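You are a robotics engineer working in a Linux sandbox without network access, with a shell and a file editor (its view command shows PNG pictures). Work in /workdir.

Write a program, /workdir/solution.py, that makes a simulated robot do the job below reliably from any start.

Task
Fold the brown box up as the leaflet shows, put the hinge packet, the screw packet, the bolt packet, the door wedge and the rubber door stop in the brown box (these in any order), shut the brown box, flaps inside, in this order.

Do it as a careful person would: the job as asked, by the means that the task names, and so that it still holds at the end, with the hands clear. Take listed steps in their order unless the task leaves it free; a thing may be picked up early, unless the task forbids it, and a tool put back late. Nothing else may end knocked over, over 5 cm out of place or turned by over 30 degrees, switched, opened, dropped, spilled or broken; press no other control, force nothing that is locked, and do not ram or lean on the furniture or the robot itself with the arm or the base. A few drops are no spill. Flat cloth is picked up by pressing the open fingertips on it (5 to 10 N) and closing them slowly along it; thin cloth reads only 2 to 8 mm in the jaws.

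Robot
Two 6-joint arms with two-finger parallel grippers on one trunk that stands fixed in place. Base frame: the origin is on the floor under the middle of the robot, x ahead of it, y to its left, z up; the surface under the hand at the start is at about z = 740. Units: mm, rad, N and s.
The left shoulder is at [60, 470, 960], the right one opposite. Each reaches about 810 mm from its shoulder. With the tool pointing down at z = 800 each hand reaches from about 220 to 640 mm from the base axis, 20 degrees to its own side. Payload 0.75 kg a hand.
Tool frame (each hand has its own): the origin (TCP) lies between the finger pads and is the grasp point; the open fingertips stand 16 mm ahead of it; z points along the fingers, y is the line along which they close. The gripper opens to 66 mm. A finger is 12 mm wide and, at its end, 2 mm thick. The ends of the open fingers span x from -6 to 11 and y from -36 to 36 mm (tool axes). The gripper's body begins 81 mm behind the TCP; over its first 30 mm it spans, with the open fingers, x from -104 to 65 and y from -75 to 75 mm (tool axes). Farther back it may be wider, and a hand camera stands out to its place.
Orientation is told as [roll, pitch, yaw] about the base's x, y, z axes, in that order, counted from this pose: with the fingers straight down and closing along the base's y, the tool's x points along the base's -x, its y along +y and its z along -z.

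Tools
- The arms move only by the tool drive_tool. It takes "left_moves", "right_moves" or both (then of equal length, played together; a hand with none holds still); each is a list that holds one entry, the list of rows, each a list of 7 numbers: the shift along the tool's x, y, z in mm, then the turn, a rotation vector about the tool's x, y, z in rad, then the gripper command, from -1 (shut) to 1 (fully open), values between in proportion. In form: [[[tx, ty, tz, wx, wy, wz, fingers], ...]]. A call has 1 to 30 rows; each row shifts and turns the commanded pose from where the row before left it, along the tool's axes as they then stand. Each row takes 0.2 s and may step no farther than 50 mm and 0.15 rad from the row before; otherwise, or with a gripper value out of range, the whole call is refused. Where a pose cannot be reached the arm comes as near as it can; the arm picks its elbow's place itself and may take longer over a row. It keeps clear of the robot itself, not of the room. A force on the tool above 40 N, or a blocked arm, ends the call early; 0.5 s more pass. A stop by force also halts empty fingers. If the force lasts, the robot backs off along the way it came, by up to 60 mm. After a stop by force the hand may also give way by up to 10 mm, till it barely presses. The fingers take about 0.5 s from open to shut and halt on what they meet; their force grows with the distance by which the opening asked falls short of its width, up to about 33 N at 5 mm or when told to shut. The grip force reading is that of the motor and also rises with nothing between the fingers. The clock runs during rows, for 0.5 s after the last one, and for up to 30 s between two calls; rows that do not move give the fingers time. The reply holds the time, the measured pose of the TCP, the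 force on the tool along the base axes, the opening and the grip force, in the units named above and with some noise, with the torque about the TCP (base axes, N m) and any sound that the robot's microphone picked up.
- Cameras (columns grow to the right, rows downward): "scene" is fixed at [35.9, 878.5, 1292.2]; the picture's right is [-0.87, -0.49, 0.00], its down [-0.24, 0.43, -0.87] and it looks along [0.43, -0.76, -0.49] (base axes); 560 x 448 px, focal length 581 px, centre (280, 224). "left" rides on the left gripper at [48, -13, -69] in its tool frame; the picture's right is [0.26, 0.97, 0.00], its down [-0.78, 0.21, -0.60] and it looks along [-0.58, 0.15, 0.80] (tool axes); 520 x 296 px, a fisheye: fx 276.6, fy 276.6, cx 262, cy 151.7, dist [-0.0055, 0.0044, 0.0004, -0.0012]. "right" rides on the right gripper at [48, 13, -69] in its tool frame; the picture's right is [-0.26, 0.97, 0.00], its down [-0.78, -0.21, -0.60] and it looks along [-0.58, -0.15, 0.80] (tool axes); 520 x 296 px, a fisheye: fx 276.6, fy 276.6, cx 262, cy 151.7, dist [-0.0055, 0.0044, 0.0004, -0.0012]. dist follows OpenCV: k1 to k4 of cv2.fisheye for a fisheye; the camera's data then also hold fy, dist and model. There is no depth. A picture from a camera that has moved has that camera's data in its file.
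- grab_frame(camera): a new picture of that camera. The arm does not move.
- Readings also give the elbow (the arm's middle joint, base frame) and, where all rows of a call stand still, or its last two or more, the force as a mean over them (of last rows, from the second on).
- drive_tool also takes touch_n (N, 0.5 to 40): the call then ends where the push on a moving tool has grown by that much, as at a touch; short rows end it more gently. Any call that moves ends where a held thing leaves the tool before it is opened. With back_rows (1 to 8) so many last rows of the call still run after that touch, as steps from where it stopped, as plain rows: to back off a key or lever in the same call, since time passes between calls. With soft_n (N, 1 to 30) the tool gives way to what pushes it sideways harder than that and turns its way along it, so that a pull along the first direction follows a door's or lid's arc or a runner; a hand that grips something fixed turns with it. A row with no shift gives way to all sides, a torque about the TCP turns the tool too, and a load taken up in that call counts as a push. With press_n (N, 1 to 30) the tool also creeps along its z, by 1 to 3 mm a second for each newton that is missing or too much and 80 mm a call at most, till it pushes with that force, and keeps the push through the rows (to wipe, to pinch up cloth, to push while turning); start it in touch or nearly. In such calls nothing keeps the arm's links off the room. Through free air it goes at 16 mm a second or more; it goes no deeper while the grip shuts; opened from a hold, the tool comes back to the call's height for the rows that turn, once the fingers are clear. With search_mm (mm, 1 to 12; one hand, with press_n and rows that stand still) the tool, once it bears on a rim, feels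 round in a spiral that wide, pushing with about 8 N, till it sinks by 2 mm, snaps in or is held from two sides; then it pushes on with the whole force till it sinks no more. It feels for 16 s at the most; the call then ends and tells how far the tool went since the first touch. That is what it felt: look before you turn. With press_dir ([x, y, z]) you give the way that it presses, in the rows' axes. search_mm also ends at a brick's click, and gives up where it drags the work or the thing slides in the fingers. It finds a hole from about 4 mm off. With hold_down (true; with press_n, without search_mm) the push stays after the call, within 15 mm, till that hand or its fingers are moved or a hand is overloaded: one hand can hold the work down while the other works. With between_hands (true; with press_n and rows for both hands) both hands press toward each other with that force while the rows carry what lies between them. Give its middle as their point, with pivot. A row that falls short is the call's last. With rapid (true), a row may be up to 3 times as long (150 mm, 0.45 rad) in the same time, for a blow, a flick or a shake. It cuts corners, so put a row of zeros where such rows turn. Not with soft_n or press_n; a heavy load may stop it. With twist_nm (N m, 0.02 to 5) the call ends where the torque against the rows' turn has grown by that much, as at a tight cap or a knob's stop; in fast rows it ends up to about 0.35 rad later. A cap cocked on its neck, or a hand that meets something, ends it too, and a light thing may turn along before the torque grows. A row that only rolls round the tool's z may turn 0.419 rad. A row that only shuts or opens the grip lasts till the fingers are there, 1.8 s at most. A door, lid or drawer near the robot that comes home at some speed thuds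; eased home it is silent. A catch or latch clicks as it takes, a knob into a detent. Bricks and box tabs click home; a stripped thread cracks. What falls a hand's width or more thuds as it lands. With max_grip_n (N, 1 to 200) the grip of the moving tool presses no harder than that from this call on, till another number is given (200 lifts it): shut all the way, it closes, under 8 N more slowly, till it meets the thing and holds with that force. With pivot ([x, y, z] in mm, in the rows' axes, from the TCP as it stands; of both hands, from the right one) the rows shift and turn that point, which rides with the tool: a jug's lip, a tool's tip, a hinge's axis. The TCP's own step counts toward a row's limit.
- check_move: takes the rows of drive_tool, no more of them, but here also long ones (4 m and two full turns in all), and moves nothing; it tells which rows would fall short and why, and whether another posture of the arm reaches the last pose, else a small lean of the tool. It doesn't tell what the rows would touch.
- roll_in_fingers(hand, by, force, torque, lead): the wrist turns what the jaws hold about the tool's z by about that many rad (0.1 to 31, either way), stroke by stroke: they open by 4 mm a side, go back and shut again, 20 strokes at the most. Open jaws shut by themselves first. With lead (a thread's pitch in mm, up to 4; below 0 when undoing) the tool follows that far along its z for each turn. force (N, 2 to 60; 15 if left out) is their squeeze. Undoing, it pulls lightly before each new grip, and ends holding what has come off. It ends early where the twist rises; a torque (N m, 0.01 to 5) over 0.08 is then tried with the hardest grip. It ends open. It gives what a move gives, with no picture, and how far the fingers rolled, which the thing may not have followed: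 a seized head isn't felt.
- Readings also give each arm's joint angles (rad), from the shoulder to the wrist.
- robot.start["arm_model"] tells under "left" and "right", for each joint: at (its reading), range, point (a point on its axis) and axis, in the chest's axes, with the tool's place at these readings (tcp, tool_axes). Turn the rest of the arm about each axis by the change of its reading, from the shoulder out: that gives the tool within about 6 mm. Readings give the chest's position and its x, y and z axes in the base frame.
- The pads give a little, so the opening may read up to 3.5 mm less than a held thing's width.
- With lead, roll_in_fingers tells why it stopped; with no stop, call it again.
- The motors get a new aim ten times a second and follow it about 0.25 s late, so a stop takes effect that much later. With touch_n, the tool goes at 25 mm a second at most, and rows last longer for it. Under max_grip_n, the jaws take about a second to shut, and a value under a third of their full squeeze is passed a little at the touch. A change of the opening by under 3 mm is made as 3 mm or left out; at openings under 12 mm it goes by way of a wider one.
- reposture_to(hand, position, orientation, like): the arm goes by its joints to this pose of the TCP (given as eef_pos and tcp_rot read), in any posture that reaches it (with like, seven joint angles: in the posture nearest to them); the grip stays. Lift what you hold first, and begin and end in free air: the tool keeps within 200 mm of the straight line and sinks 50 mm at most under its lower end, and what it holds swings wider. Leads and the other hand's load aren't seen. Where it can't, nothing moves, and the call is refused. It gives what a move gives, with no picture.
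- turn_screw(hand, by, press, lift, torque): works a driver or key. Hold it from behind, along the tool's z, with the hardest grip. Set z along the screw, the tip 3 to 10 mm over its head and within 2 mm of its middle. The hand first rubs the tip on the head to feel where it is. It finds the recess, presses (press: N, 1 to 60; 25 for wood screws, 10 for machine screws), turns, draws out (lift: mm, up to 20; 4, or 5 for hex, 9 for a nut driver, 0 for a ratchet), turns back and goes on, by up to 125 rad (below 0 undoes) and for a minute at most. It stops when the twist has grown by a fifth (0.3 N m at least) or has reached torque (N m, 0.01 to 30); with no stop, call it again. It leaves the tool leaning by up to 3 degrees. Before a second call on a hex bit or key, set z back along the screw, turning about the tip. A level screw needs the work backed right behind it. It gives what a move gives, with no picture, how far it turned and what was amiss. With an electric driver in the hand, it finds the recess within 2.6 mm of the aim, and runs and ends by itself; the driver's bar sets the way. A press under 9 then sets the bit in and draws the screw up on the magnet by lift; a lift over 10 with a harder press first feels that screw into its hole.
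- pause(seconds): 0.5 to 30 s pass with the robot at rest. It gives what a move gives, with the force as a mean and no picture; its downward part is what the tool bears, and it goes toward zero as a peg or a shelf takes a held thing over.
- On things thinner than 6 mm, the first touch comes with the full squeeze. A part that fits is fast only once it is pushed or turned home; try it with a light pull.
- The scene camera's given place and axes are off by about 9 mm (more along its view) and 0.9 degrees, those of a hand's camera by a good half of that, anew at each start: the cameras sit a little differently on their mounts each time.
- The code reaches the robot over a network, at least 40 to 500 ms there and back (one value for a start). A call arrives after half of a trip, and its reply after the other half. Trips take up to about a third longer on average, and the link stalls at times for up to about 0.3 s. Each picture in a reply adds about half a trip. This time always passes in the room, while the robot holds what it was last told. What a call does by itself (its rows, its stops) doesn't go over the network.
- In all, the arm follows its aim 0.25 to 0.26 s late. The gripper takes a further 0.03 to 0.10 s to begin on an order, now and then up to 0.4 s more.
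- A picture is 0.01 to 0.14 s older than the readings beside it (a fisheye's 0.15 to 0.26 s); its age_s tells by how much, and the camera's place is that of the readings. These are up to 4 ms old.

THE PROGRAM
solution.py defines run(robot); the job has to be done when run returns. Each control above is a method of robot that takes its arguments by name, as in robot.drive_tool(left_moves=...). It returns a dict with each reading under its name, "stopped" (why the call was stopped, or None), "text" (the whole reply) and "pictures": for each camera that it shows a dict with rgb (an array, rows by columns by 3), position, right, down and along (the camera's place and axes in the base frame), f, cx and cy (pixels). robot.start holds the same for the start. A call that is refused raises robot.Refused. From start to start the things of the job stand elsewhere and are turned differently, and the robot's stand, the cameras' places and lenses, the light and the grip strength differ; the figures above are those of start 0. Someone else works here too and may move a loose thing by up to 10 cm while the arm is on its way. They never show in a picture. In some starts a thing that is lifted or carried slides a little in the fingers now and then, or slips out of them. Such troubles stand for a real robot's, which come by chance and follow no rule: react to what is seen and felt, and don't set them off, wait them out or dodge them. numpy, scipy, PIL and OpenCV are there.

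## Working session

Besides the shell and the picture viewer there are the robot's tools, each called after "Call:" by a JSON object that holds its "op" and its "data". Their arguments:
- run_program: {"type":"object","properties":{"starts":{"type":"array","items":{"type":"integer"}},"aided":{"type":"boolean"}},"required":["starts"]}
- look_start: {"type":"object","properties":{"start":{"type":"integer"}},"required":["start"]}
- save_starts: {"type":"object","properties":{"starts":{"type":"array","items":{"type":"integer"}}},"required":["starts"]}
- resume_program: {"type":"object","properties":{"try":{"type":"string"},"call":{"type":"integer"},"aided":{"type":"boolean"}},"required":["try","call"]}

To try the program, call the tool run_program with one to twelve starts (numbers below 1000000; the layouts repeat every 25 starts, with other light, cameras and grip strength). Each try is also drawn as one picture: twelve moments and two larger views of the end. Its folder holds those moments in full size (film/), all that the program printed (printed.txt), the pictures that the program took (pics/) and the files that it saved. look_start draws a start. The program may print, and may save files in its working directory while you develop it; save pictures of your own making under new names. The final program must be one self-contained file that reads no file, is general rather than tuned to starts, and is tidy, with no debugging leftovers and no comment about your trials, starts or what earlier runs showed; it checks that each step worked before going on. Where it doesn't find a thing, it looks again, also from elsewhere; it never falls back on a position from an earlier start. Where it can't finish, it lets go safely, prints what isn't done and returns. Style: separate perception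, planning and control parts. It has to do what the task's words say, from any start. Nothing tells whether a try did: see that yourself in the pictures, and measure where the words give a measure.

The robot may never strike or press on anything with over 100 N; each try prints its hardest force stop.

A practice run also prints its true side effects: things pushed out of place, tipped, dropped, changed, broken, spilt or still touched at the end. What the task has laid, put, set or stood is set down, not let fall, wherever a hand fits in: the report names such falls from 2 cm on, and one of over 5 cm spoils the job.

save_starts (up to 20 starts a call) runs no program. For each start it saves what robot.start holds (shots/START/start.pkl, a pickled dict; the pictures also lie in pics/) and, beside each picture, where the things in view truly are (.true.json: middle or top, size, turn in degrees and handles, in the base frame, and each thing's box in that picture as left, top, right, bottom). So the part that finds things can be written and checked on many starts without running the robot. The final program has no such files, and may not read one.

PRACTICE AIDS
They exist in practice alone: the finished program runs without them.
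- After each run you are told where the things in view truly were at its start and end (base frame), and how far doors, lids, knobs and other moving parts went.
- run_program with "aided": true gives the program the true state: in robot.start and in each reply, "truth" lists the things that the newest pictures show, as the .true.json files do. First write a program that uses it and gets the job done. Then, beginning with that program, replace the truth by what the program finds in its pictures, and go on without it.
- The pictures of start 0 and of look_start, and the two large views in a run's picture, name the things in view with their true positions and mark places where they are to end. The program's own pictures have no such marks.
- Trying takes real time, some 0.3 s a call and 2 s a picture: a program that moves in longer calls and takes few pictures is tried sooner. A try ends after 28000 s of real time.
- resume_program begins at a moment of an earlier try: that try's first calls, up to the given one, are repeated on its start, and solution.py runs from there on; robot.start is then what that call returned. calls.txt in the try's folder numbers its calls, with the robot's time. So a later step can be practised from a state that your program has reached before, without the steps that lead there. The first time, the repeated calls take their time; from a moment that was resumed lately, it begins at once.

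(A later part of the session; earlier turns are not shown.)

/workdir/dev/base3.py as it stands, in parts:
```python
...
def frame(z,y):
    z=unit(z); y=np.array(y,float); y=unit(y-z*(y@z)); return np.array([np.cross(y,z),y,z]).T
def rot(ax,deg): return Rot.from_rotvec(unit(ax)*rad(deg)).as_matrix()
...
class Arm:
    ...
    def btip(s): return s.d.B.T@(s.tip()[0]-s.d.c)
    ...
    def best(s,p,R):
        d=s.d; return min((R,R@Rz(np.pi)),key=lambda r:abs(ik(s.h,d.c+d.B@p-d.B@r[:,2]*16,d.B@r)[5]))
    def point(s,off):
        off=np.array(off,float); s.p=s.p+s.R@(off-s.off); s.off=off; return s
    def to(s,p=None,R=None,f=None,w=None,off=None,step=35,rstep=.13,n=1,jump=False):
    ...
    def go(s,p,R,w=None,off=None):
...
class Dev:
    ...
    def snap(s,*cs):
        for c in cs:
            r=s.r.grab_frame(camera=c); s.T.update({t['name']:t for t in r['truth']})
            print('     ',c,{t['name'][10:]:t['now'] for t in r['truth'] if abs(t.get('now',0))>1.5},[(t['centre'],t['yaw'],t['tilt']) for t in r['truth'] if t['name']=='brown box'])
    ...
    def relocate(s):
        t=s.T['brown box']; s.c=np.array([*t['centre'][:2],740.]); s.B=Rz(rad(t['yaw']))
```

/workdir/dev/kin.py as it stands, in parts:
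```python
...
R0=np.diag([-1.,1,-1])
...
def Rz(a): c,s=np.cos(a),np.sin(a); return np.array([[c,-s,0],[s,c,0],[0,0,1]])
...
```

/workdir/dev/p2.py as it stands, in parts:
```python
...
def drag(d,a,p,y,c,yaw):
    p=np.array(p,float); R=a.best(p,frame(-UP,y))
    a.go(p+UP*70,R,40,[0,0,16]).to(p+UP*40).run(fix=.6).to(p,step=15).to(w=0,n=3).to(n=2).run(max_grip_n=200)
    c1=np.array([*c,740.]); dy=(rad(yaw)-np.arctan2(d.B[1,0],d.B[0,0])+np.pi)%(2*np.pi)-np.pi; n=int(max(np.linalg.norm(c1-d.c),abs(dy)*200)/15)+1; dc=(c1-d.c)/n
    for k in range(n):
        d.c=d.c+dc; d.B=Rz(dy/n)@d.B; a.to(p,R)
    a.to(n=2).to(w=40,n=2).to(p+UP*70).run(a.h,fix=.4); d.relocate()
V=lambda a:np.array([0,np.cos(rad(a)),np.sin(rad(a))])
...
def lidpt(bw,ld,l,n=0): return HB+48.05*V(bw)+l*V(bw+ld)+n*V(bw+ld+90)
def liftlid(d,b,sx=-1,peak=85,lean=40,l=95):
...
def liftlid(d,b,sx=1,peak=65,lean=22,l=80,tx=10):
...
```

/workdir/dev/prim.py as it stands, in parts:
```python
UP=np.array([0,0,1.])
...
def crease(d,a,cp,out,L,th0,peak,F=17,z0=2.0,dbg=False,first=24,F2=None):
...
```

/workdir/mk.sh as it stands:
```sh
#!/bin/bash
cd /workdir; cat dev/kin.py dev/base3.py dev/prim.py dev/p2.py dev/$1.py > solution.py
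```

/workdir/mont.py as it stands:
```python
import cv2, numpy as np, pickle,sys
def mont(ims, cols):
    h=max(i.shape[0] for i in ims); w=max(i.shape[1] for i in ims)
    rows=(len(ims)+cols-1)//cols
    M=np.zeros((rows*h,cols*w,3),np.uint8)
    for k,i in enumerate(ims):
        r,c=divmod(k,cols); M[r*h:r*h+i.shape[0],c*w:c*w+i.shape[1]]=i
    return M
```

```bash
cd /workdir; for f in e11 e19 e21 e22 e23 e24 e25 e27 e28; do echo "## $f"; cat dev/$f.py; done; cat dev/vis0.py dev/a2.py dev/a4.py; cat pp.sh show.py
```

```text
## e11
def run(robot):
    d=Dev(robot,(431.3,67.2),-177.77); a=d.L; b=d.R
    slide(d,(412,70),180); park(b); d.run()
    fold(d,a,'right side',[106.55,-40,0],[1,0,0],48.2,130)
    slide(d,(375,85),182); park(b); d.run()
    fold(d,a,'left side',[-106.55,-60,0],[-1,0,0],48.2,130,dbg=True)
    slide(d,(400,50),180);park(a); d.run('scene','right')
    fold(d,b,'right lid wing',[102,230,0],[1,0,0],40.3,172,dbg=True)
    fold(d,b,'left lid wing',[-102,240,0],[-1,0,0],40.3,172,dbg=True)
    fold(d,b,'lid flap',[0,282.7,0],[0,1,0],39.3,172,dbg=True)
    park(b); d.run('scene')
    print('\n'*2000)
## e19
def run(robot):
    d=Dev(robot,(394,70),-175); a=d.L; b=d.R; d.snap('left')
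    for x in (a,b): x.to(x.btip()+UP*25)
    d.run(fix=1)
    p=hold(b,(0,125),[0,-.3,-1]); d.snap('left'); d.relocate()
    push(d,a,[106.55,-20,0],[1,0,0],48.2,84,170,dbg=(130,155)); d.relocate()
    push(d,a,[-106.55,-20,0],[-1,0,0],48.2,81,165,dbg=(130,155),Fend=10); d.relocate()
    unhold(b,p); d.snap('scene'); d.relocate()
    print('\n'*2000)
## e21
def run(robot):
    d=Dev(robot,(396,78),-174); a=d.L; b=d.R; d.snap('left')
    a.to(a.btip()+UP*25).run(fix=1)
    push(d,a,[-106.55,-30,0],[-1,0,0],48.2,84,168,r=42,Fend=18); d.relocate()
    ear(d,a,1,-1,168,False,r=38,z=33); d.relocate(); ear(d,a,-1,-1,168,False,r=38,z=33)
    b.to(b.btip()+UP*25,f=[0,0,0],step=6).to(b.btip()+UP*110).run(fix=1); d.snap('scene'); d.relocate()
    for k in range(2):
        crease(d,a,[0,-132,0],[0,-1,0],49,topang(d)*.95,130,first=38); d.relocate()
    a.to(a.btip()+[0,-70,50]).run()
    p=hold(b,(0,35),[0,-.6,-1],F=16,cam=[0,-1,0]); d.snap('left'); d.relocate()
    roll(d,a)
    unhold(b,p); d.snap('scene','right')
    print('\n'*2000)
## e22
def run(robot):
    d=Dev(robot,(413,76),-177); a=d.L; b=d.R; d.snap('left')
    a.cmd=(np.array([403.63700971441966, 146.4557267199105, 778.4347726512747]),np.array([[-0.9990025977352064, -0.03542692667730572, 0.027179819434835117], [-0.035131908367301824, 0.9993192909598613, 0.01125627513663005], [-0.027560093119961444, 0.010290169176491221, -0.9995671831775682]]))
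    R=a.best(HF,frame(-UP,[0,1,0])); sg=np.sign(R[1,1]); a.off=np.array([0,0,16.]); a.p=d.c+d.B@[0,-66,26]; a.R=d.B@R; a.w=32
    a.to([0,-66,16],w=32,f=[0,0,-8],step=4).to(n=2).run('left',max_grip_n=200)
    a.to([0,-67,6],w=30,f=[0,0,-6],step=4).to(n=2).run('left')
    a.to([0,-77,8],w=0,f=[0,0,2],n=6).to(n=3).run('left')
    a.to([0,-77,6],f=[0,0,-10]).to(n=3).run('left')
    a.to([0,-77,8],f=[0,0,0],w=40,n=3).to([0,-77,100]).run('left')
    b.to(b.btip()+UP*25,f=[0,0,0],step=6).to(b.btip()+UP*110).run(fix=1); d.snap('scene'); d.relocate()
    print('\n'*2000)
## e23
def run(robot):
    d=Dev(robot,(413,76),-177); a=d.L; b=d.R; d.snap('left')
    R=a.best(HF,frame(-UP,[0,1,0])); a.w=30
    a.to([3,-70,7],R,w=26).to([3,-77,8],w=0,f=[0,0,2],n=6).to(n=3).run('left')
    a.to([3,-77,6],f=[0,0,-10]).to(n=3).run('left')
    a.to([3,-77,8],f=[0,0,0],w=40,n=3).to([0,-77,100]).run('left')
    b.to(b.btip()+UP*25,f=[0,0,0],step=6).to(b.btip()+UP*110).run(fix=1); d.snap('scene'); d.relocate()
    print('\n'*2000)
## e24
def run(robot):
    d=Dev(robot,(411,74),-176); a=d.L; b=d.R; d.snap('left')
    for x in (a,b): x.to(x.btip()+UP*25)
    d.run(fix=1)
    b.go([0,260,130],b.best(np.array([0,260,130]),frame(-UP,[1,0,0])),66).run(fix=.6)
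    p=np.array([0,-79,52.]); R=a.best(p,frame(-UP,[1,0,0]))
    a.go(p+UP*50,R,66,[0,0,16]).to(p+UP*15).run(fix=.7).to(p,step=5).to(f=[0,0,-18]).to(n=2).run('left'); print(d.o['text'][:1500])
    a.to(f=[0,0,0]).to(p+UP*50).run('left')
    drag(d,a,[0,-78,25],[0,1,0],(392,-15),180)
    p=hold(a,(0,-35),[0,.4,-1],cam=[0,1,0]); d.snap('right'); d.relocate()
    ear(d,b,1,1,165,False,r=38,z=33); d.relocate(); ear(d,b,-1,1,165,False,r=38,z=33)
    unhold(a,p); a.to([0,-150,130]); d.run('right'); d.relocate()
    fold(d,b,'right lid wing',[102,230,0],[1,0,0],40.3,175)
    fold(d,b,'left lid wing',[-102,240,0],[-1,0,0],40.3,175)
    fold(d,b,'lid flap',[0,282.7,0],[0,1,0],39.3,178)
    d.snap('scene')
    print('\n'*2000)
## e25
def fold(d,a,name,cp,out,L,peak,dbg=False,F2=None,tol=4):
    for k in range(6):
        th=d.ang(name) if 'brown box '+name in d.T else 0
        if th>0.63*(peak-17.5)-tol: break
        crease(d,a,cp,out,L,th,peak,dbg=dbg,F2=F2,F=14,z0=6); d.relocate()
def run(robot):
    d=Dev(robot,(395,-8),180); a=d.L; b=d.R; d.snap('right')
    for x in (a,b): x.to(x.btip()+UP*25)
    d.run(fix=1)
    fold(d,b,'right lid wing',[102,230,0],[1,0,0],40.3,175)
    fold(d,b,'left lid wing',[-102,240,0],[-1,0,0],40.3,175)
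    fold(d,b,'lid flap',[0,282.7,0],[0,1,0],39.3,178)
    d.snap('scene')
    print('\n'*2000)
## e27
def run(robot):
    d=Dev(robot,(402,1),180); a=d.L; b=d.R; d.snap('right')
    for x in (a,b): x.to(x.btip()+UP*25)
    d.run(fix=1)
    p=np.array([106.55,-25,30]); z=V(-45); R=frame(z,[1,0,0]); R=R if R[2,0]>0 else R@Rz(np.pi)
    a.go(p+UP*70,R,30,[0,0,16]).to(p+UP*40).run(fix=.6).to(p,step=10).to(w=0,n=3).to(n=2).to(f=[0,0,-10]).run('scene','right',max_grip_n=200); d.relocate()
    liftlid(d,b); d.relocate()
    shut(d,a,b,z,p)
    print('\n'*2000)
## e28
def run(robot):
    d=Dev(robot,(402,1),180); a=d.L; b=d.R; d.snap('right')
    for x in (a,b): x.to(x.btip()+UP*25)
    d.run(fix=1)
    p=np.array([106.55,-25,30]); z=V(-45); R=frame(z,[1,0,0]); R=R if R[2,0]>0 else R@Rz(np.pi)
    a.go(p+UP*70,R,30,[0,0,16]).to(p+UP*40).run(fix=.6).to(p,step=10).to(w=0,n=3).to(n=2).to(f=[0,0,-10]).run('scene','right',max_grip_n=200); d.relocate()
    unbend(d,b,[0,282.7,0],[0,1,0],102,78); unbend(d,b,[-102,225,0],[-1,0,0],96,84)
    liftlid(d,b,tx=0); d.relocate()
    shut(d,a,b,z,p)
    print('\n'*2000)
import numpy as np, cv2, pickle, sys
from kin import *
from scipy.optimize import least_squares
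from scipy.ndimage import map_coordinates, gaussian_filter
def campose(c):
    R=np.array([c['right'],c['down'],c['along']],float).T; u,_,v=np.linalg.svd(R); return np.array(c['position'],float),u@v
def proj(c,X):
    if c.get('model')=='fisheye':
        r=np.hypot(X[...,0],X[...,1])+1e-9; th=np.arctan2(r,X[...,2]); k=c['dist']; t2=th*th
        td=th*(1+t2*(k[0]+t2*(k[1]+t2*(k[2]+t2*k[3]))))
        return np.stack([c['cx']+c['f']*td*X[...,0]/r,c['cy']+c['f']*td*X[...,1]/r],-1)
    return np.stack([c['cx']+c['f']*X[...,0]/X[...,2],c['cy']+c['f']*X[...,1]/X[...,2]],-1)
def truebox(things):
    """box pose from all pivots"""
    loc={'right back ear':(131.2,78.3),'right lid wing':(102,206.3),'lid':(0,129.6),'back wall':(0,81.55),'right side':(106.55,0),'wall top':(0,-129.6),'front wall':(0,-81.55),'inner wall':(0,-136.3),'lid flap':(0,282.7),'left front ear':(-131.2,-78.2),'right front ear':(131.2,-78.2),'left side':(-106.55,0),'left back ear':(-131.2,78.3),'left lid wing':(-102,206.3)}
    A=[];Bp=[]
    for t in things:
        n=t['name'].replace('brown box ','')
        if n in loc: A.append(loc[n]);Bp.append(t['pivot'][:2])
        if t['name']=='brown box': A.append((0,0));Bp.append(t['centre'][:2])
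    A=np.array(A);Bp=np.array(Bp);a=A-A.mean(0);b=Bp-Bp.mean(0)
    th=np.arctan2(np.sum(a[:,0]*b[:,1]-a[:,1]*b[:,0]),np.sum(a*b)); R=Rz(th)
    return np.r_[Bp.mean(0)-R[:2,:2]@A.mean(0),740.],R
def rectify(c,p,R,bp,bR,res=0.5,ext=(-180,180,-210,345),z=3.0):
    xs=np.arange(ext[0],ext[1],res); ys=np.arange(ext[3],ext[2],-res); X,Y=np.meshgrid(xs,ys)
    P=np.stack([X,Y,np.full_like(X,z)],-1)@bR.T+bp
    uv=proj(c,(P-p)@R).astype(np.float32)
    return cv2.remap(c['rgb'],uv[...,0],uv[...,1],cv2.INTER_CUBIC)
from vis0 import *
sys.path.insert(0,'/workdir'); from mont import mont
from scipy.ndimage import distance_transform_edt as edt
def sample(poly,step=4,closed=False,margin=2):
    P=[];N=[]
    for a,b in zip(poly[:-1],poly[1:]):
        a=np.array(a,float);b=np.array(b,float);L=np.linalg.norm(b-a)
        if L<2*margin+1: continue
        t=(b-a)/L; n=max(1,int((L-2*margin)/step))
        for s in (np.arange(n)+.5)/n*(L-2*margin)+margin: P.append(a+t*s);N.append([t[1],-t[0]])
    return np.array(P),np.array(N)
def model(OUT):
    P=[];N=[]
    for poly in OUT:
        p,n=sample(poly); P+= [p,p*[-1,1]]; N+=[n,n*[-1,1]]
    return np.vstack(P),np.vstack(N)
OUT=[[(0,-181),(45,-181),(45,-183.5),(83,-183.5),(83,-181),(103,-181),(103,-137)],[(109,-137),(144,-137),(154,-127),(155,-78),(155,78),(154,120),(144,132),(122,132)],[(120,140),(132,158),(139,185),(139,255),(102,275)],[(100,283),(88,322),(0,322)]]
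if len(sys.argv)>1: exec(open('outl.py').read())
P2,N2=model(OUT); P3=np.c_[P2,np.full(len(P2),2.8)]; N3=np.c_[N2,np.zeros(len(P2))]
CRE=[[(0,-81.55),(100,-81.55)],[(0,81.55),(100,81.55)],[(106.55,-72),(106.55,72)],[(0,129.6),(96,129.6)],[(0,282.7),(94,282.7)],[(102,140),(102,268)],[(0,-133),(96,-133)]]
Q2,M2=model(CRE); Q3=np.c_[Q2,np.full(len(Q2),2.8)]; M3=np.c_[M2,np.zeros(len(Q2))]
def chan(rgb):
    f=gaussian_filter(rgb.astype(float),(0.7,0.7,0))+3
    return np.log(f[...,0]/f[...,2]), np.log(f.mean(2)), f
def fit(c,bp,bR,iters=(40,25,15,8,5,3,3)):
    p0,Rc=campose(c); br,lum,f=chan(c['rgb']); H,W=br.shape
    card=np.percentile(lum[br>np.percentile(br,85)],50)
    x=np.zeros(6); dk=edt(lum>card-1.05)
    def cam(x): return p0+x[:3],Rot.from_rotvec(x[3:]).as_matrix()@Rc
    def pr(x,P):
        p,R=cam(x); return proj(c,(P@bR.T+bp-p)@R)
    for rad in iters:
        S=[]
        for P,N,kind in ((P3,N3,0),(Q3,M3,1)):
            if kind and rad>5: continue
            uv=pr(x,P); T=np.cross(N,[0,0,1]); t=pr(x,P+T*.5)-uv; t/=np.linalg.norm(t,axis=1)[:,None]; n=np.c_[t[:,1],-t[:,0]]
            dn=np.sum(n*(pr(x,P+N*.5)-uv),1)*2; n*=np.sign(dn)[:,None]; dn=abs(dn)
            s=np.arange(-rad,rad+.01,.25)
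            def prof(im,off): 
                g=uv[:,None]+n[:,None]*(s[None]+np.reshape(off,(-1,1)))[...,None]; return map_coordinates(im,[g[...,1],g[...,0]],order=1,mode='nearest')
            if kind==0:
                d=(f[...,0]-f[...,2])/np.exp(card); r=prof(d,-1.)-prof(d,1.); thr=0.1
            else: r=(prof(lum,-4*dn)+prof(lum,4*dn))/2-(prof(lum,0)+prof(lum,-dn)+prof(lum,dn))/3; thr=0.03
            r=r*(prof(dk,0)>(3 if kind==0 else 6*dn[:,None]))
            k=np.argmax(r,1); best=r[np.arange(len(k)),k]; e=uv+n*s[k][:,None]
            ok=(best>thr)&(e[:,0]>4)&(e[:,0]<W-5)&(e[:,1]>4)&(e[:,1]<H-5)&(k>0)&(k<len(s)-1)
            S.append((P[ok],e[ok],n[ok],np.full(ok.sum(),1. if kind==0 else .6)))
        P,e,n,w=[np.concatenate(z) for z in zip(*S)]
        if len(P)<20: return None
        res=lambda x:np.r_[w*np.sum((pr(x,P)-e)*n,1)/max(.4,rad/8),x[:3]/(10 if rad>10 else 100),x[3:]/(.05 if rad>10 else .5)]
        sol=least_squares(res,x,loss='cauchy',x_scale=[1,1,1,.003,.003,.003]); x=sol.x
    r=res(x)[:-6]*.4
    return cam(x),np.median(abs(r)),len(P),np.linalg.inv(sol.jac.T@sol.jac)
if __name__=='__main__':
  acc=0;wt=0;out=[]
  for run in ['004_start0','004_start12','004_start5']:
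    L=pickle.load(open(f'/workdir/runs/{run}/log.pkl','rb'))
    th=L[0][1]['truth']+sum([e[4]['truth'] for e in L if e[0]=='snap'],[])
    bp,bR=truebox({t['name']:t for t in th}.values())
    for e in L:
        if e[0]=='snap' and e[1]!='scene':
            c=e[4]['pictures'][e[1]]; r=fit(c,bp,bR)
            if r is None: continue
            (p,R),med,n,C=r; p0,Rc=campose(c)
            out.append(dict(run=run,h=e[1],o=e[3],cmd=e[2],p=p,R=R,med=med,n=n,C=C,p0=p0,R0=Rc))
            if med>0.45 or n<100: continue
            im=rectify(c,p,R,bp,bR,res=.4,z=2.8).astype(float); m=(im.mean(2)>0.5*np.percentile(im.mean(2),85)); m=cv2.erode(cv2.morphologyEx(m.astype(np.uint8),cv2.MORPH_CLOSE,np.ones((21,21))),np.ones((15,15)))
            X,Y=np.meshgrid(np.arange(-180,180,.4),np.arange(345,-210,-.4)); D=np.stack([X,Y,0*X],-1)@bR.T+bp-p; dd=np.linalg.norm(D,axis=2)
            w=m*(abs(D[...,2])/dd)**4*(250/dd)**4
            acc=acc+im/np.percentile(im.mean(2),85)*w[...,None]; wt=wt+w
    print(run,np.round([o['med'] for o in out if o['run']==run],2))
  pickle.dump(out,open('fits.pkl','wb'))
  im=np.clip(acc/(wt[...,None]+1e-9)*170,0,255).astype(np.uint8)[:,:,::-1].copy(); cv2.imwrite('tex.png',im)
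from vis0 import *
np.set_printoptions(precision=2,suppress=True,linewidth=200)
F=pickle.load(open('fits.pkl','rb'))
exec(open('a3.py').read().split("F=pickle.load(open('fits.pkl','rb'))")[1].split('for run in')[0])
# stiffness: wrench reading against the command offset
rowsX=[];rowsY=[]
for i,f in enumerate(F):
    h=f['h']; q=q6(f['o'],h); qc=ik(h,*f['cmd'][h]); 
    W=np.r_[np.array(f['o'][h+'_contact_force'])/1000,f['o'][h+'_moment']]
    f['tau']=jac(h,q).T@W; f['dq']=qc-q; f['q']=q; f['g']=grav(h,q)
    # last direction of motion
    if i and F[i-1]['h']==h and F[i-1]['run']==f['run']:
        p0,Ra=F[i-1]['cmd'][h]; p1,Rb=f['cmd'][h]; rv=Rot.from_matrix(Ra.T@Rb).as_rotvec()
        f['dir']=np.tanh((qc-ik(h,p0+(p1-p0)*.8,Ra@Rot.from_rotvec(rv*.8).as_matrix()))/.01)
        if np.allclose(p0,p1): f['dir']=F[i-1]['dir']
    else: f['dir']=np.zeros(6)
for run in ['004_start0','004_start12','004_start5']:
  for h in SGN:
    D=[f for f in F if f['run']==run and f['h']==h]
    T=np.array([f['tau'] for f in D]);Q=np.array([f['dq'] for f in D]);G=np.array([f['g'] for f in D]);Dr=np.array([f['dir'] for f in D])
    print(run,h,'kp',np.array([np.polyfit(Q[:,j],T[:,j],1)[0] for j in range(6)]),'corr',np.array([np.corrcoef(Q[:,j],T[:,j])[0,1] for j in range(6)]),'|tau|',np.median(abs(T),0))
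    print('     mean dq mrad',1000*Q.mean(0),'sd',1000*Q.std(0), 'corr dir',np.array([np.corrcoef(Q[:,j],Dr[:,j])[0,1] for j in range(6)]))
for mode in ['none','dir','tau','sign','sin']:
 print(mode)
 for run in ['004_start0','004_start12','004_start5']:
  for h in SGN:
    D=[f for f in F if f['run']==run and f['h']==h and f['med']<0.3 and f['n']>120]
    def res(x,show=False):
        r=[]
        for f in D:
            q=f['q']; pm,Rm=fk(h,q); cp=Rm.T@(f['p0']-pm); cR=Rm.T@f['R0']
            t=f['g']; dq=x[:6].copy(); dq[1]+=x[12]*t[1]; dq[2]+=x[13]*t[2]; dq[4]+=x[14]*t[4];dq[3]+=x[15]*t[3]
            dq+=x[16:22]*{'none':0,'dir':f['dir'],'tau':f['tau'],'sign':np.tanh(t/.03),'sin':q-D[0]['q']}[mode]
            p,R=fk(h,q+dq); pc=p+R@(cp+x[6:9]); Rc=R@Rot.from_rotvec(x[9:12]).as_matrix()@cR
            e=np.r_[f['p']-pc,Rot.from_matrix(f['R']@Rc.T).as_rotvec()]
            if show: r.append(np.r_[e[:3],np.degrees(e[3:])]); continue
            C=f['C']*4+np.diag([.3**2]*3+[.001**2]*3); r.append(np.linalg.solve(np.linalg.cholesky(C),e))
        if show: return np.array(r)
        return np.r_[np.concatenate(r),x[6:9]/5,x[9:12]/.01,x[12:]/.05]
    s=least_squares(res,np.zeros(22),loss='soft_l1',x_scale='jac'); x=s.x
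    print('  cost %.0f'%s.cost,'extra',np.degrees(x[16:]),'comp',np.degrees(x[12:16]),'med',np.median(abs(res(x,1)),0))
#!/bin/bash
r=$(ls -d /workdir/runs/${1:-*}* | tail -1); grep -v '^$' $r/printed.txt | sed "s/'//g; s/  */ /g; s/\.0\([,]\|\]\)/\1/g; s/right/R/g; s/left/L/g; s/front/f/g; s/back/b/g; s/ ear/e/g; s/ wall//g" | cut -c1-${2:-220}
import sys,glob,os
from mont import *
# show.py [run] [first:last] [cols] [scale]
runs=sorted(glob.glob('/workdir/runs/*')); R=runs[-1] if len(sys.argv)<2 or sys.argv[1]=='-' else [r for r in runs if sys.argv[1] in r][-1]
fs=sorted(glob.glob(R+'/pics/*.png'),key=lambda f:(int(os.path.basename(f).split('_')[0]),f))
if len(sys.argv)>2: fs=eval('fs['+sys.argv[2]+']') if ':' in sys.argv[2] else [f for f in fs if any(k in os.path.basename(f) for k in sys.argv[2].split(','))]
cols=int(sys.argv[3]) if len(sys.argv)>3 else 4; sc=float(sys.argv[4]) if len(sys.argv)>4 else 1
ims=[]
for f in fs:
    im=cv2.imread(f)
    if 'scene' in f: im=im[120:416,20:540] if not os.environ.get('FULL') else im
    else: im=im[::-1,::-1]
    im=cv2.resize(((im/255.)**.8*255).astype(np.uint8),None,fx=sc,fy=sc,interpolation=cv2.INTER_CUBIC if sc>1 else cv2.INTER_AREA); cv2.putText(im,os.path.basename(f)[:-4],(5,18),0,.55,(0,255,255),2); ims.append(im)
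cv2.imwrite('/workdir/v/a.png',mont(ims,cols)); print(R,len(fs))
```

```bash
cd /workdir; ls shots/12/pics; python3 -c "
import json
d=json.load(open('shots/12/pics/000_scene.true.json'))
for t in (d if isinstance(d,list) else d.get('things',d)): print(t)
" 2>&1 | cut -c1-420; ./pp.sh 048 220 | tail -32
```

```text
000_left.json
000_left.png
000_left.true.json
000_right.json
000_right.png
000_right.true.json
000_scene.json
000_scene.png
000_scene.true.json
{'name': 'brown box', 'centre': [431.0, 67.0, 741.0], 'size': [213.0, 163.0, 3.0], 'yaw': -178.0, 'tilt': 0, 'foot_top_z': [740.0, 743.0], 'box': [246, 190, 371, 236]}
{'name': 'hinge packet', 'centre': [657.0, 339.0, 749.0], 'size': [84.0, 44.0, 19.0], 'yaw': -101.0, 'tilt': 0, 'foot_top_z': [740.0, 759.0], 'box': [374, 142, 395, 163]}
{'name': 'brown box inside', 'top': [431.0, 65.0, 743.0], 'size': [186.0, 126.0], 'yaw': -178.0}
{'name': 'screw packet', 'centre': [329.0, 320.0, 750.0], 'size': [56.0, 40.0, 20.0], 'yaw': 136.0, 'tilt': 0, 'foot_top_z': [740.0, 760.0], 'box': [232, 150, 262, 169]}
{'name': 'bolt packet', 'centre': [414.0, 432.0, 749.0], 'size': [80.0, 32.0, 19.0], 'yaw': 146.0, 'tilt': 0, 'foot_top_z': [740.0, 759.0], 'box': [262, 134, 296, 150]}
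{'name': 'door wedge', 'centre': [525.0, -393.0, 750.0], 'size': [84.0, 30.0, 20.0], 'yaw': -71.0, 'tilt': 0, 'foot_top_z': [740.0, 760.0], 'box': [404, 348, 469, 415]}
{'name': 'rubber door stop', 'centre': [370.0, -334.0, 750.0], 'size': [38.0, 38.0, 20.0], 'yaw': -156.0, 'tilt': 0, 'foot_top_z': [740.0, 760.0], 'box': [284, 340, 315, 370]}
{'name': 'brown box right back ear', 'centre': [305.0, -43.0, 741.0], 'handles': [[310.0, -63.0, 741.0]], 'moves': 'turns', 'axis': [-1.0, -0.04, 0.0], 'pivot': [303.0, -16.0, 741.0], 'now': 0.0, 'shut_open': [90.0, 0.0], 'box': [227, 234, 254, 253]}
{'name': 'brown box right lid wing', 'centre': [319.0, -147.0, 741.0], 'handles': [[306.0, -158.0, 741.0]], 'moves': 'turns', 'axis': [-0.04, 1.0, 0.0], 'pivot': [338.0, -143.0, 741.0], 'now': 0.0, 'shut_open': [90.0, 0.0], 'box': [237, 251, 268, 302]}
{'name': 'brown box back wall', 'centre': [436.0, -38.0, 741.0], 'moves': 'turns', 'axis': [-1.0, -0.04, 0.0], 'pivot': [435.0, -14.0, 741.0], 'now': -0.0, 'shut_open': [90.0, 0.0], 'box': [254, 228, 379, 250]}
{'name': 'brown box wall top', 'centre': [426.0, 200.0, 741.0], 'moves': 'turns', 'axis': [1.0, 0.04, 0.0], 'pivot': [426.0, 197.0, 741.0], 'now': -0.0, 'shut_open': [90.0, 0.0], 'box': [246, 179, 342, 185]}
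{'name': 'brown box front wall', 'centre': [427.0, 173.0, 741.0], 'moves': 'turns', 'axis': [1.0, 0.04, 0.0], 'pivot': [428.0, 149.0, 741.0], 'now': -0.0, 'shut_open': [90.0, 0.0], 'box': [244, 180, 349, 195]}
{'name': 'brown box inner wall', 'centre': [425.0, 227.0, 741.0], 'handles': [[425.0, 243.0, 741.0]], 'moves': 'turns', 'axis': [1.0, 0.04, 0.0], 'pivot': [426.0, 203.0, 741.0], 'now': -0.0, 'shut_open': [90.0, 0.0], 'box': [246, 171, 342, 184]}
{'name': 'brown box lid', 'centre': [439.0, -139.0, 741.0], 'moves': 'turns', 'axis': [-1.0, -0.04, 0.0], 'pivot': [436.0, -62.0, 741.0], 'now': 0.0, 'shut_open': [90.0, 0.0], 'box': [258, 241, 407, 305]}
{'name': 'brown box right front ear', 'centre': [297.0, 169.0, 741.0], 'handles': [[300.0, 192.0, 741.0]], 'moves': 'turns', 'axis': [1.0, 0.04, 0.0], 'pivot': [297.0, 140.0, 741.0], 'now': -0.0, 'shut_open': [90.0, 0.0], 'box': [223, 183, 245, 197]}
{'name': 'brown box right side', 'centre': [301.0, 62.0, 741.0], 'moves': 'turns', 'axis': [-0.04, 1.0, 0.0], 'pivot': [325.0, 63.0, 741.0], 'now': 0.0, 'shut_open': [90.0, 0.0], 'box': [223, 196, 253, 237]}
r t 686.9 [100. 123. 123.4] at [ 98.3 126. 122.3] F [ 6.5 12.3 -0.1] w 1.8 27.9
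 scene {R lid wing: 100.2, R side: 90.1, lid: 9.1, inner: 98, top: 81.1, R be: 87.5, lid flap: 102.3, f: 89.5, b: 56.6} [([403, 1, 741], -180, 0)]
r t 690.7 [ 88.7 183.6 140.9] at [ 88.5 185.8 140. ] F [-0.3 0.4 -3. ] w 39.8 0.2
 scene {R side: 90.1, R lid wing: 97.1, inner: 98, top: 81.1, f: 89.5, R be: 86.3, lid flap: 102.3, b: 18.2} [([403, 2, 741], -180, 0)]
t0 18.04665565827397
r t 695.7 [ -0. 303.7 26.1] at [ 3.2 300.9 28.5] F [4. 0.4 2.8] w 0.0 22.0
r t 698.4 [ 0. 182.1 130.1] at [ 0.9 181.3 128.8] F [ 0.2 1.3 -4.1] w 0.0 21.4
 scene {lid flap: 102.3, R side: 90.1, lid: 7.6, inner: 98, top: 81.1, L lid wing: 96.3, R lid wing: 97.1, f: 89.5, R be: 87.0} [([403, 2, 742], -180, 0)]
r t 700.8 [ 0. 89.9 159.5] at [ 1.7 90.1 159. ] F [5.4 5.9 0.2] w 0.0 22.2
 scene {R side: 90.1, lid flap: 102.3, lid: 9.8, L lid wing: 96.3, R lid wing: 97.1, inner: 98, top: 81.1, f: 89.5, R be: 89.0} [([403, 2, 742], -180, 0)]
r t 702.8 [ 0. 41.2 151.8] at [ -0. 41.8 151.4] F [4.8 6.5 0.6] w 0.0 21.6
 scene {R side: 90.1, lid: 21.6, lid flap: 102.3, R lid wing: 97.1, L lid wing: 96.3, inner: 98, top: 81.1, f: 89.5, R be: 90.0} [([404, 2, 741], -180, 0)]
r t 704.6 [ 0. 8.7 131.9] at [ -0.7 9.9 129.5] F [4.8 5.7 1.9] w 0.0 21.8
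 scene {lid: 42.2, R side: 90.1, lid flap: 102.3, R lid wing: 97.1, L lid wing: 96.3, inner: 98, top: 81.1, f: 89.5, R be: 90.0} [([404, 2, 741], -180, 0)]
l t 708.1 [ -0. -230. 130.] at [ 0.9 -228.4 127.7] F [ 1.9 -0.4 -3.1] w 35.6 0.1
 L {lid: 41, lid flap: 102.3, R lid wing: 97, L lid wing: 96.2, b: 90.5, top: 82.9, inner: 96.2, L be: 90, R be: 90.0} [([405, 7, 741], 179, 0)]
r t 710.0 [ -0. -14.2 103.7] at [ 0.8 -13.3 100.4] F [4.3 6.2 1.9] w 0.0 21.8
 L {lid: 61.3, lid flap: 102.3, top: 82.9, R lid wing: 97, L lid wing: 96.2, inner: 96.2, f: 89.4, b: 90.5, R side: 90.0} [([405, 7, 741], 179, 0)]
r t 711.4 [ -0. -20.8 89.9] at [ 1.1 -18.9 85.6] F [5.9 6.9 2.3] w 0.0 21.8
 L {lid: 70.3, lid flap: 102.3, top: 82.9, inner: 96.2, f: 89.4, R lid wing: 97, L lid wing: 96.2, b: 90.5, R side: 90, L side: 88.8} [([404, 6, 741], 179, 0)]
r t 712.8 [ -0. -25.4 75.3] at [ 0.9 -23.2 69.3] F [5.3 5.9 2.1] w 0.0 22.0
 L {lid: 80, lid flap: 102.2, top: 82.9, inner: 96.2, f: 89.4, R lid wing: 97, L lid wing: 96.2, b: 90.5, R side: 90, L side: 88.8} [([404, 6, 741], 179, 0)]
r t 714.5 [ -0. -28.5 52.5] at [ 0.3 -25.4 48. ] F [2.8 4.7 3.8] w 0.0 21.8
 L {lid: 92.3, lid flap: 102.1, top: 82.9, inner: 96.2, f: 89.4, b: 90.5, R lid wing: 97, L lid wing: 96.2, R side: 90.0} [([405, 7, 741], 179, 0)]
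r t 716.6 [ -0. -28.5 52.5] at [ 0.5 -27.1 47.3] F [1.6 8.9 9.4] w 0.0 21.7
 scene {lid: 92.4, lid flap: 103.9, top: 82.9, inner: 96.2, f: 89.4, b: 90.6, R lid wing: 97, L lid wing: 96.2, R side: 90.0} [([405, 8, 741], 179, 0)]
 L {lid: 92.4, lid flap: 103.9, top: 82.9, inner: 96.2, f: 89.4, b: 90.6, R lid wing: 97, L lid wing: 96.2, R side: 90.0} [([405, 8, 741], 179, 0)]
r t 719.3 [ -0. -28.5 72.5] at [ 0.9 -27.9 62.6] F [ 0. 1.4 -3.5] w 0.0 21.4
 L {lid: 85, lid flap: 102.1, top: 82.9, inner: 96.2, f: 89.4, R lid wing: 97, b: 89.2, L lid wing: 96.2, R side: 90, L side: 89.5} [([404, 9, 741], 179, 0)]
r t 721.5 [ -0. -28.5 132.5] at [ 3. -27.5 121.5] F [-0.3 0.1 -4.5] w 0.0 22.4
 scene {lid flap: 102.1, lid: 62.2, R lid wing: 97, top: 82.9, L lid wing: 96.2, inner: 96.2, f: 89.4, b: 82.1, R side: 90, L side: 89.5} [([404, 20, 741], 179, 0)]
 L {lid flap: 102.1, lid: 62, R lid wing: 97, top: 82.9, L lid wing: 96.2, inner: 96.2, f: 89.4, b: 82.1, R side: 90.0} [([404, 20, 741], 179, 0)]
```

```bash
cd /workdir; ls -t v | head -50; ls pics start0/pics runs | head -80; python3 -c "
import json
d=json.load(open('shots/12/pics/000_scene.true.json'))
for t in (d if isinstance(d,list) else d.get('things',d))[16:]: print(t)
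" 2>&1 | cut -c1-420
```

```text
a.png
m1.png
m0.png
s0.png
pics:

runs:
003_start0
004_start0
004_start12
004_start5
005_start12
006_start12
007_start12
008_start12
009_start12
010_start12
011_start12
012_start12
013_start12
014_start12
015_start12
016_start12
017_start12
018_start12
019_start12
020_start12
021_start12
022_start12
023_start12
024_start0
024_start12
025_start12
026_start12
027_start12
028_start12
029_start12
030_start12
031_start12
032_start12
033_start12
034_start12
035_start12
036_start12
037_start12
038_start12
039_start12
040_start12
041_start12
042_start12
043_start12
044_start12
045_start12
046_start12
047_start12
048_start12
049_start12

start0/pics:
000_left.json
000_left.png
000_right.json
000_right.png
000_scene.json
000_scene.png
```

```bash
cd /workdir; python3 -c "
import json,glob
for f in glob.glob('shots/12/pics/000_*.true.json'):
  d=json.load(open(f))
  print(f)
  for t in d:
    if 'flap' in t['name'] or 'leaf' in t['name'] or 'tab' in t['name'] or not t['name'].startswith('brown'): print(t)
" 2>&1 | cut -c1-420; ls runs/003_start0/pics | head -30; python3 show.py 048 -6: 3 1
```

```text
Traceback (most recent call last):
  File "<string>", line 7, in <module>
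    if 'flap' in t['name'] or 'leaf' in t['name'] or 'tab' in t['name'] or not t['name'].startswith('brown'): print(t)
                 ~^^^^^^^^
TypeError: string indices must be integers, not 'str'
shots/12/pics/000_scene.true.json
000_left.json
000_left.png
000_right.json
000_right.png
000_scene.json
000_scene.png
007_left.json
007_left.png
009_left.json
009_left.png
012_left.json
012_left.png
014_left.json
014_left.png
016_left.json
016_left.png
018_scene.json
018_scene.png
020_left.json
020_left.png
022_left.json
022_left.png
025_left.json
025_left.png
/workdir/runs/048_start12 6
```

View /workdir/v/a.png

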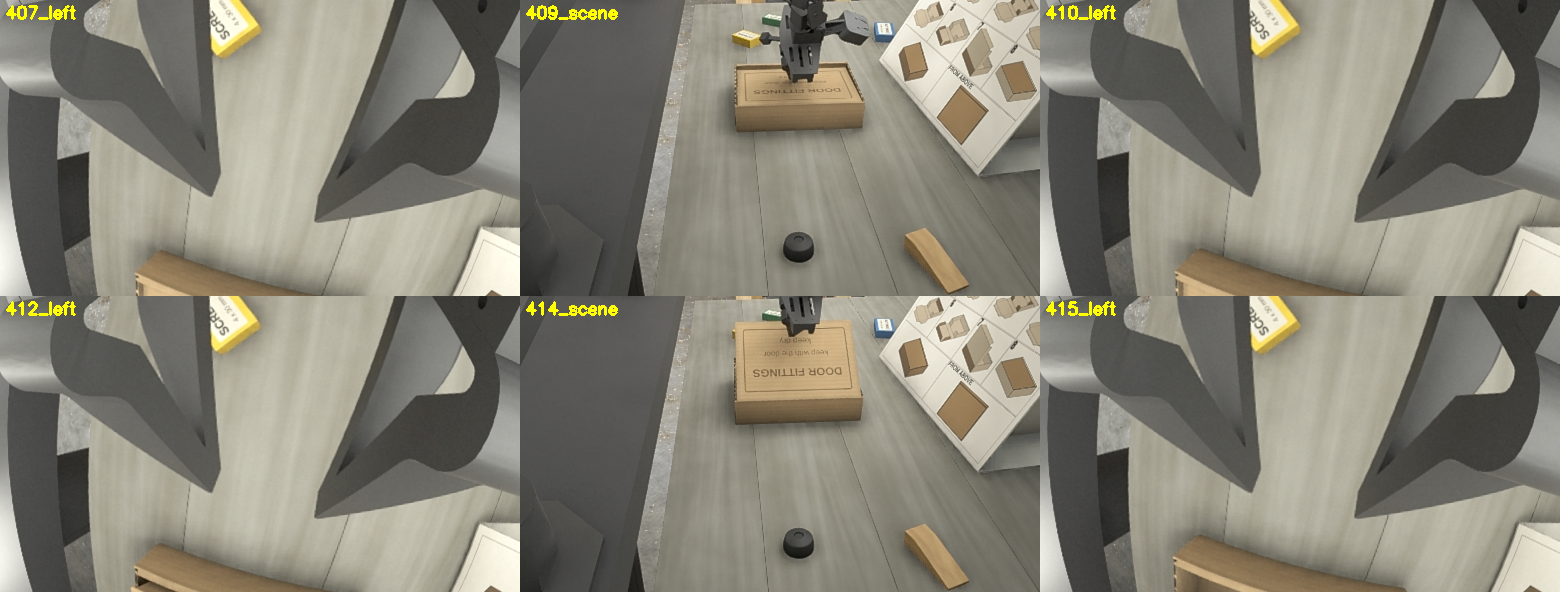

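```bash
cd /workdir; ./pp.sh 043 200 | grep -n -A1 "crease\|flap" | grep -v "^--" | cut -c1-200 | tail -16; grep -n grab runs/043_start12/calls.txt | tail -7; ./pp.sh 044 200 | tail -3
```

```text
63-r t 540.6 [-70.9 240. 26. ] at [-75.7 238.8 23.6] F [-1.1 -0.9 2.1] w 66.0 0.1
69:crease [-102. 240. 0.] th0 74.0 d 46.3 tilt 0 stick [ 0. 74. 58.8] go [[ 10.3 175. 15.4]]
70-r t 562.5 [-54.7 240. 26. ] at [-53.8 239.9 24.7] F [-0.5 1. 2.1] w 66.0 0.1
76:crease [ 0. 282.7 0. ] th0 0.5 d 21.7 tilt 0 stick [24. 37.5 57.8] go []
77-r t 584.8 [ 0. 260. 26.] at [ -2.1 259.3 30.2] F [-1.6 -0. 2.4] w 66.0 0.1
82: R {lid flap: 14.3, R lid wing: 96.8, L lid wing: 96.4, top: 80.8, f: 89.5, inner: 98.2, R side: 89.8} [([391, 23, 742], 172, 0)]
83:crease [ 0. 282.7 0. ] th0 14.3 d 22.6 tilt 0 stick [38. 74.9 49.2] go []
84-r t 594.8 [ -0. 259.1 26. ] at [ -1.4 258.9 26.6] F [-1.3 -0.7 1.9] w 66.0 0.1
89: R {lid flap: 36.3, L lid wing: 96.4, R lid wing: 96.8, top: 80.8, f: 89.5, inner: 98.2, R side: 89.8} [([391, 24, 742], 172, 0)]
90:crease [ 0. 282.7 0. ] th0 36.3 d 28.5 tilt 0 stick [ 9.5 54.9 56.5] go [[ 7. 178. 6.4]]
91-r t 606.5 [ 0. 253.2 26. ] at [ -2.1 252.9 25.6] F [-0.1 -1.6 1.9] w 66.0 0.0
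97: R {lid flap: 79.8, top: 80.8, R lid wing: 96.7, L lid wing: 96.4, inner: 98.2, f: 89.5, R side: 89.8} [([393, 35, 742], 172, 0)]
98:crease [ 0. 282.7 0. ] th0 79.8 d 45.3 tilt 0 stick [ 0. 79.8 53.6] go [[ 7. 178. 10.1]]
99-r t 629.0 [ -0. 236.4 26. ] at [ 4.7 238.3 27.6] F [-1.3 -1.1 2.6] w 66.0 0.0
104: R {lid flap: 102.4, R lid wing: 96.7, L lid wing: 96.3, top: 80.9, inner: 98.2, f: 89.5, R be: 85.5} [([397, 36, 742], 173, 0)]
105: scene {lid flap: 102.4, R lid wing: 96.7, L lid wing: 96.3, top: 80.9, inner: 98.2, f: 89.5, R be: 85.5} [([397, 36, 742], 173, 0)]
270:270 560.9 s grab_frame
277:277 581.0 s grab_frame
283:283 593.4 s grab_frame
289:289 605.2 s grab_frame
297:297 627.6 s grab_frame
304:304 653.0 s grab_frame
305:305 653.2 s grab_frame
 print([np.degrees(ik(b.h,d.c+d.B@(P(t)-Z(t)*16),d.B@T(t))).round() for t in (0,peak/2,peak)])
 ~~~~~~~~~~^^^^^^^^^^^^^^^^^^^^^^^^^^^^^^^^^^^^^^^^^
TypeError: loop of ufunc does not support argument 0 of type NoneType which has no callable degrees method
```

```bash
cd /workdir; cat > dev/e29.py <<'E'
def run(robot):
    d=Dev(robot,(391,24),172); a=d.L; b=d.R; d.snap('right')
    for x in (a,b): x.to(x.btip()+UP*25)
    d.run(fix=1)
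    crease(d,b,[0,282.7,0],[0,1,0],39.3,36.3,135,F=14,z0=6); d.relocate()
    b.to(b.btip()+UP*40).run()
    drag(d,a,[0,-78,25],[0,1,0],(402,0),180); d.snap('right','scene'); d.relocate()
    p=np.array([106.55,-25,30]); z=V(-45); R=frame(z,[1,0,0]); R=R if R[2,0]>0 else R@Rz(np.pi)
    a.go(p+UP*70,R,30,[0,0,16]).to(p+UP*40).run(fix=.6).to(p,step=10).to(w=0,n=3).to(n=2).to(f=[0,0,-10]).run('scene','right',max_grip_n=200); d.relocate()
    liftlid(d,b); d.relocate()
    t0=np.degrees(np.arcsin((d.T['brown box lid']['centre'][2]-741.4)/124.6)); R0=b.best(np.array([0,200,100]),frame(-V(45),[0,1,0]))
    T=lambda t:rot([1,0,0],np.interp(t,[100,160],[0,18]))@R0
    P=lambda t:lidpt(min(t,90),max(0,t-90),np.interp(t,[20,90],[120,110]),-np.interp(t,[15,30],[9,3]))
    p0=P(t0)+[0,60,-20]
    b.go([0,p0[1],140],T(t0),0,[0,0,16]).to(p0).run(fix=.5).to(P(t0)-UP*20)
    for t in np.arange(t0,135,5): b.to(P(t),T(t),step=20,f=V(t+90)*2)
    b.run('scene')
    a.to(w=36,n=3,f=[0,0,0]).to(p-z*70).to([0,-130,90],w=66).run('left',fix=.5)
    for t in np.arange(136,159,4): b.to(P(t),T(t),f=V(t+90)*2.5,step=20)
    b.run('left'); d.relocate()
    print('CMD',[(x.cmd[0].tolist(),x.cmd[1].tolist()) for x in (a,b)])
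    a.point([6,0,16]).to([0,-105,72]).run('left',fix=.7)
    for y in (-85,-75,-66): a.to([0,y,72],f=[0,(y+95)/6,0],step=5).run('left')
    for t in (162,166,170):
        b.to(P(t),T(t),f=V(t+90)*6,step=5); a.to([0,-66-(t-160)*.6,72-(t-160)*.8]); d.run('left')
    a.to([0,-120,90],f=[0,0,0]).run('left')
    for t in (174,178,181): b.to(P(t),T(t),f=V(t+90)*8,step=5).run('left')
    b.to(f=[0,0,0]).to(P(180)+UP*20,step=5).run('left').to(P(180)+UP*80,step=10).run('scene','left')
    for k in range(3): robot.pause(seconds=10); d.snap('left')
    print('\n'*2000)
E
./mk.sh e29
```

```text
(no output)
```

Call:
{"op": "resume_program", "data": {"try": "043_start12", "call": 289, "aided": true}}

```text
start 12: the program ran to its end; ended at 730 s after 67 calls; force stops 0; side effects: none; picture: runs/050_start12/film.png
truly, at the start (base frame, mm): brown box middle [431.0, 67.0, 741.0], turned -178.0 degrees; hinge packet middle [657.0, 339.0, 749.0], turned -101.0 degrees; brown box inside top [431.0, 65.0, 743.0], turned -178.0 degrees; screw packet middle [329.0, 320.0, 750.0], turned 136.0 degrees; bolt packet middle [414.0, 432.0, 749.0], turned 146.0 degrees; door wedge middle [525.0, -393.0, 750.0], turned -71.0 degrees; rubber door stop middle [370.0, -334.0, 750.0], turned -156.0 degrees; brown box right back ear middle [305.0, -43.0, 741.0], turned to 0.0 degrees (shut 90.0, open 0.0); brown box right lid wing middle [319.0, -147.0, 741.0], turned to 0.0 degrees (shut 90.0, open 0.0); brown box back wall middle [436.0, -38.0, 741.0], turned to -0.0 degrees (shut 90.0, open 0.0); brown box wall top middle [426.0, 200.0, 741.0], turned to -0.0 degrees (shut 90.0, open 0.0); brown box front wall middle [427.0, 173.0, 741.0], turned to -0.0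 degrees (shut 90.0, open 0.0); brown box inner wall middle [425.0, 227.0, 741.0], turned to -0.0 degrees (shut 90.0, open 0.0); brown box lid middle [439.0, -139.0, 741.0], turned to 0.0 degrees (shut 90.0, open 0.0); brown box right front ear middle [297.0, 169.0, 741.0], turned to -0.0 degrees (shut 90.0, open 0.0); brown box right side middle [301.0, 62.0, 741.0], turned to 0.0 degrees (shut 90.0, open 0.0)
truly, at the end (base frame, mm): brown box middle [407.0, 6.0, 741.0], turned 180.0 degrees; hinge packet middle [657.0, 339.0, 749.0], turned -101.0 degrees; brown box inside top [407.0, 4.0, 743.0], turned 180.0 degrees; screw packet middle [329.0, 320.0, 750.0], turned 136.0 degrees; bolt packet middle [414.0, 432.0, 749.0], turned 146.0 degrees; door wedge middle [525.0, -393.0, 750.0], turned -71.0 degrees; rubber door stop middle [366.0, -355.0, 750.0], turned -144.0 degrees; brown box wall top middle [407.0, 85.0, 790.0], turned to 82.2 degrees (shut 90.0, open 0.0); brown box front wall middle [407.0, 88.0, 766.0], turned to 89.4 degrees (shut 90.0, open 0.0); brown box inner wall middle [407.0, 81.0, 767.0], turned to 96.8 degrees (shut 90.0, open 0.0); brown box lid middle [407.0, 0.0, 787.0], turned to 93.8 degrees (shut 90.0, open 0.0); brown box lid flap middle [407.0, 77.0, 764.0], turned to 86.1 degrees (shut 90.0, open 0.0); brown box right lid wing middle [308.0, 2.0, 768.0], turned to 97.0 degrees (shut 90.0, open 0.0); brown box back wall middle [407.0, -76.0, 766.0], turned to 88.4 degrees (shut 90.0, open 0.0); brown box left lid wing middle [507.0, 2.0, 768.0], turned to 96.3 degrees (shut 90.0, open 0.0); brown box right side middle [301.0, 6.0, 766.0], turned to 90.1 degrees (shut 90.0, open 0.0)
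truly, parts that move: brown box right back ear turns from 90 (shut) to 0 (open) degrees: 0 at the start, 0 to 90 on the way, 89.5 at the end; brown box right lid wing turns from 90 (shut) to 0 (open) degrees: 0 at the start, 0 to 172 on the way, 97 at the end; brown box back wall turns from 90 (shut) to 0 (open) degrees: -0 at the start, -0.1 to 90.6 on the way, 88.4 at the end; brown box wall top turns from 90 (shut) to 0 (open) degrees: -0 at the start, -0 to 82.3 on the way, 82.2 at the end; brown box front wall turns from 90 (shut) to 0 (open) degrees: -0 at the start, -0 to 89.6 on the way, 89.4 at the end; brown box inner wall turns from 90 (shut) to 0 (open) degrees: -0 at the start, -0 to 99.4 on the way, 96.8 at the end; brown box lid turns from 90 (shut) to 0 (open) degrees: 0 at the start, -0.5 to 93.8 on the way, 93.8 at the end; brown box right front ear turns from 90 (shut) to 0 (open) degrees: -0 at the start, -0 to 89.6 on the way, 89.6 at the end
3, 'right side': 90.1} [([407.0, 6.0, 741.0], 180.0, 0)]
      left {'wall top': 82.2, 'front wall': 89.4, 'inner wall': 96.8, 'lid': 93.8, 'lid flap': 86.1, 'right lid wing': 97.0, 'back wall': 88.4, 'left lid wing': 96.3, 'right side': 90.1} [([407.0, 6.0, 741.0], 180.0, 0)]
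      left {'wall top': 82.2, 'front wall': 89.4, 'inner wall': 96.8, 'lid': 93.8, 'lid flap': 86.1, 'right lid wing': 97.0, 'back wall': 88.4, 'left lid wing': 96.3, 'right side': 90.1} [([407.0, 6.0, 741.0], 180.0, 0)]
```

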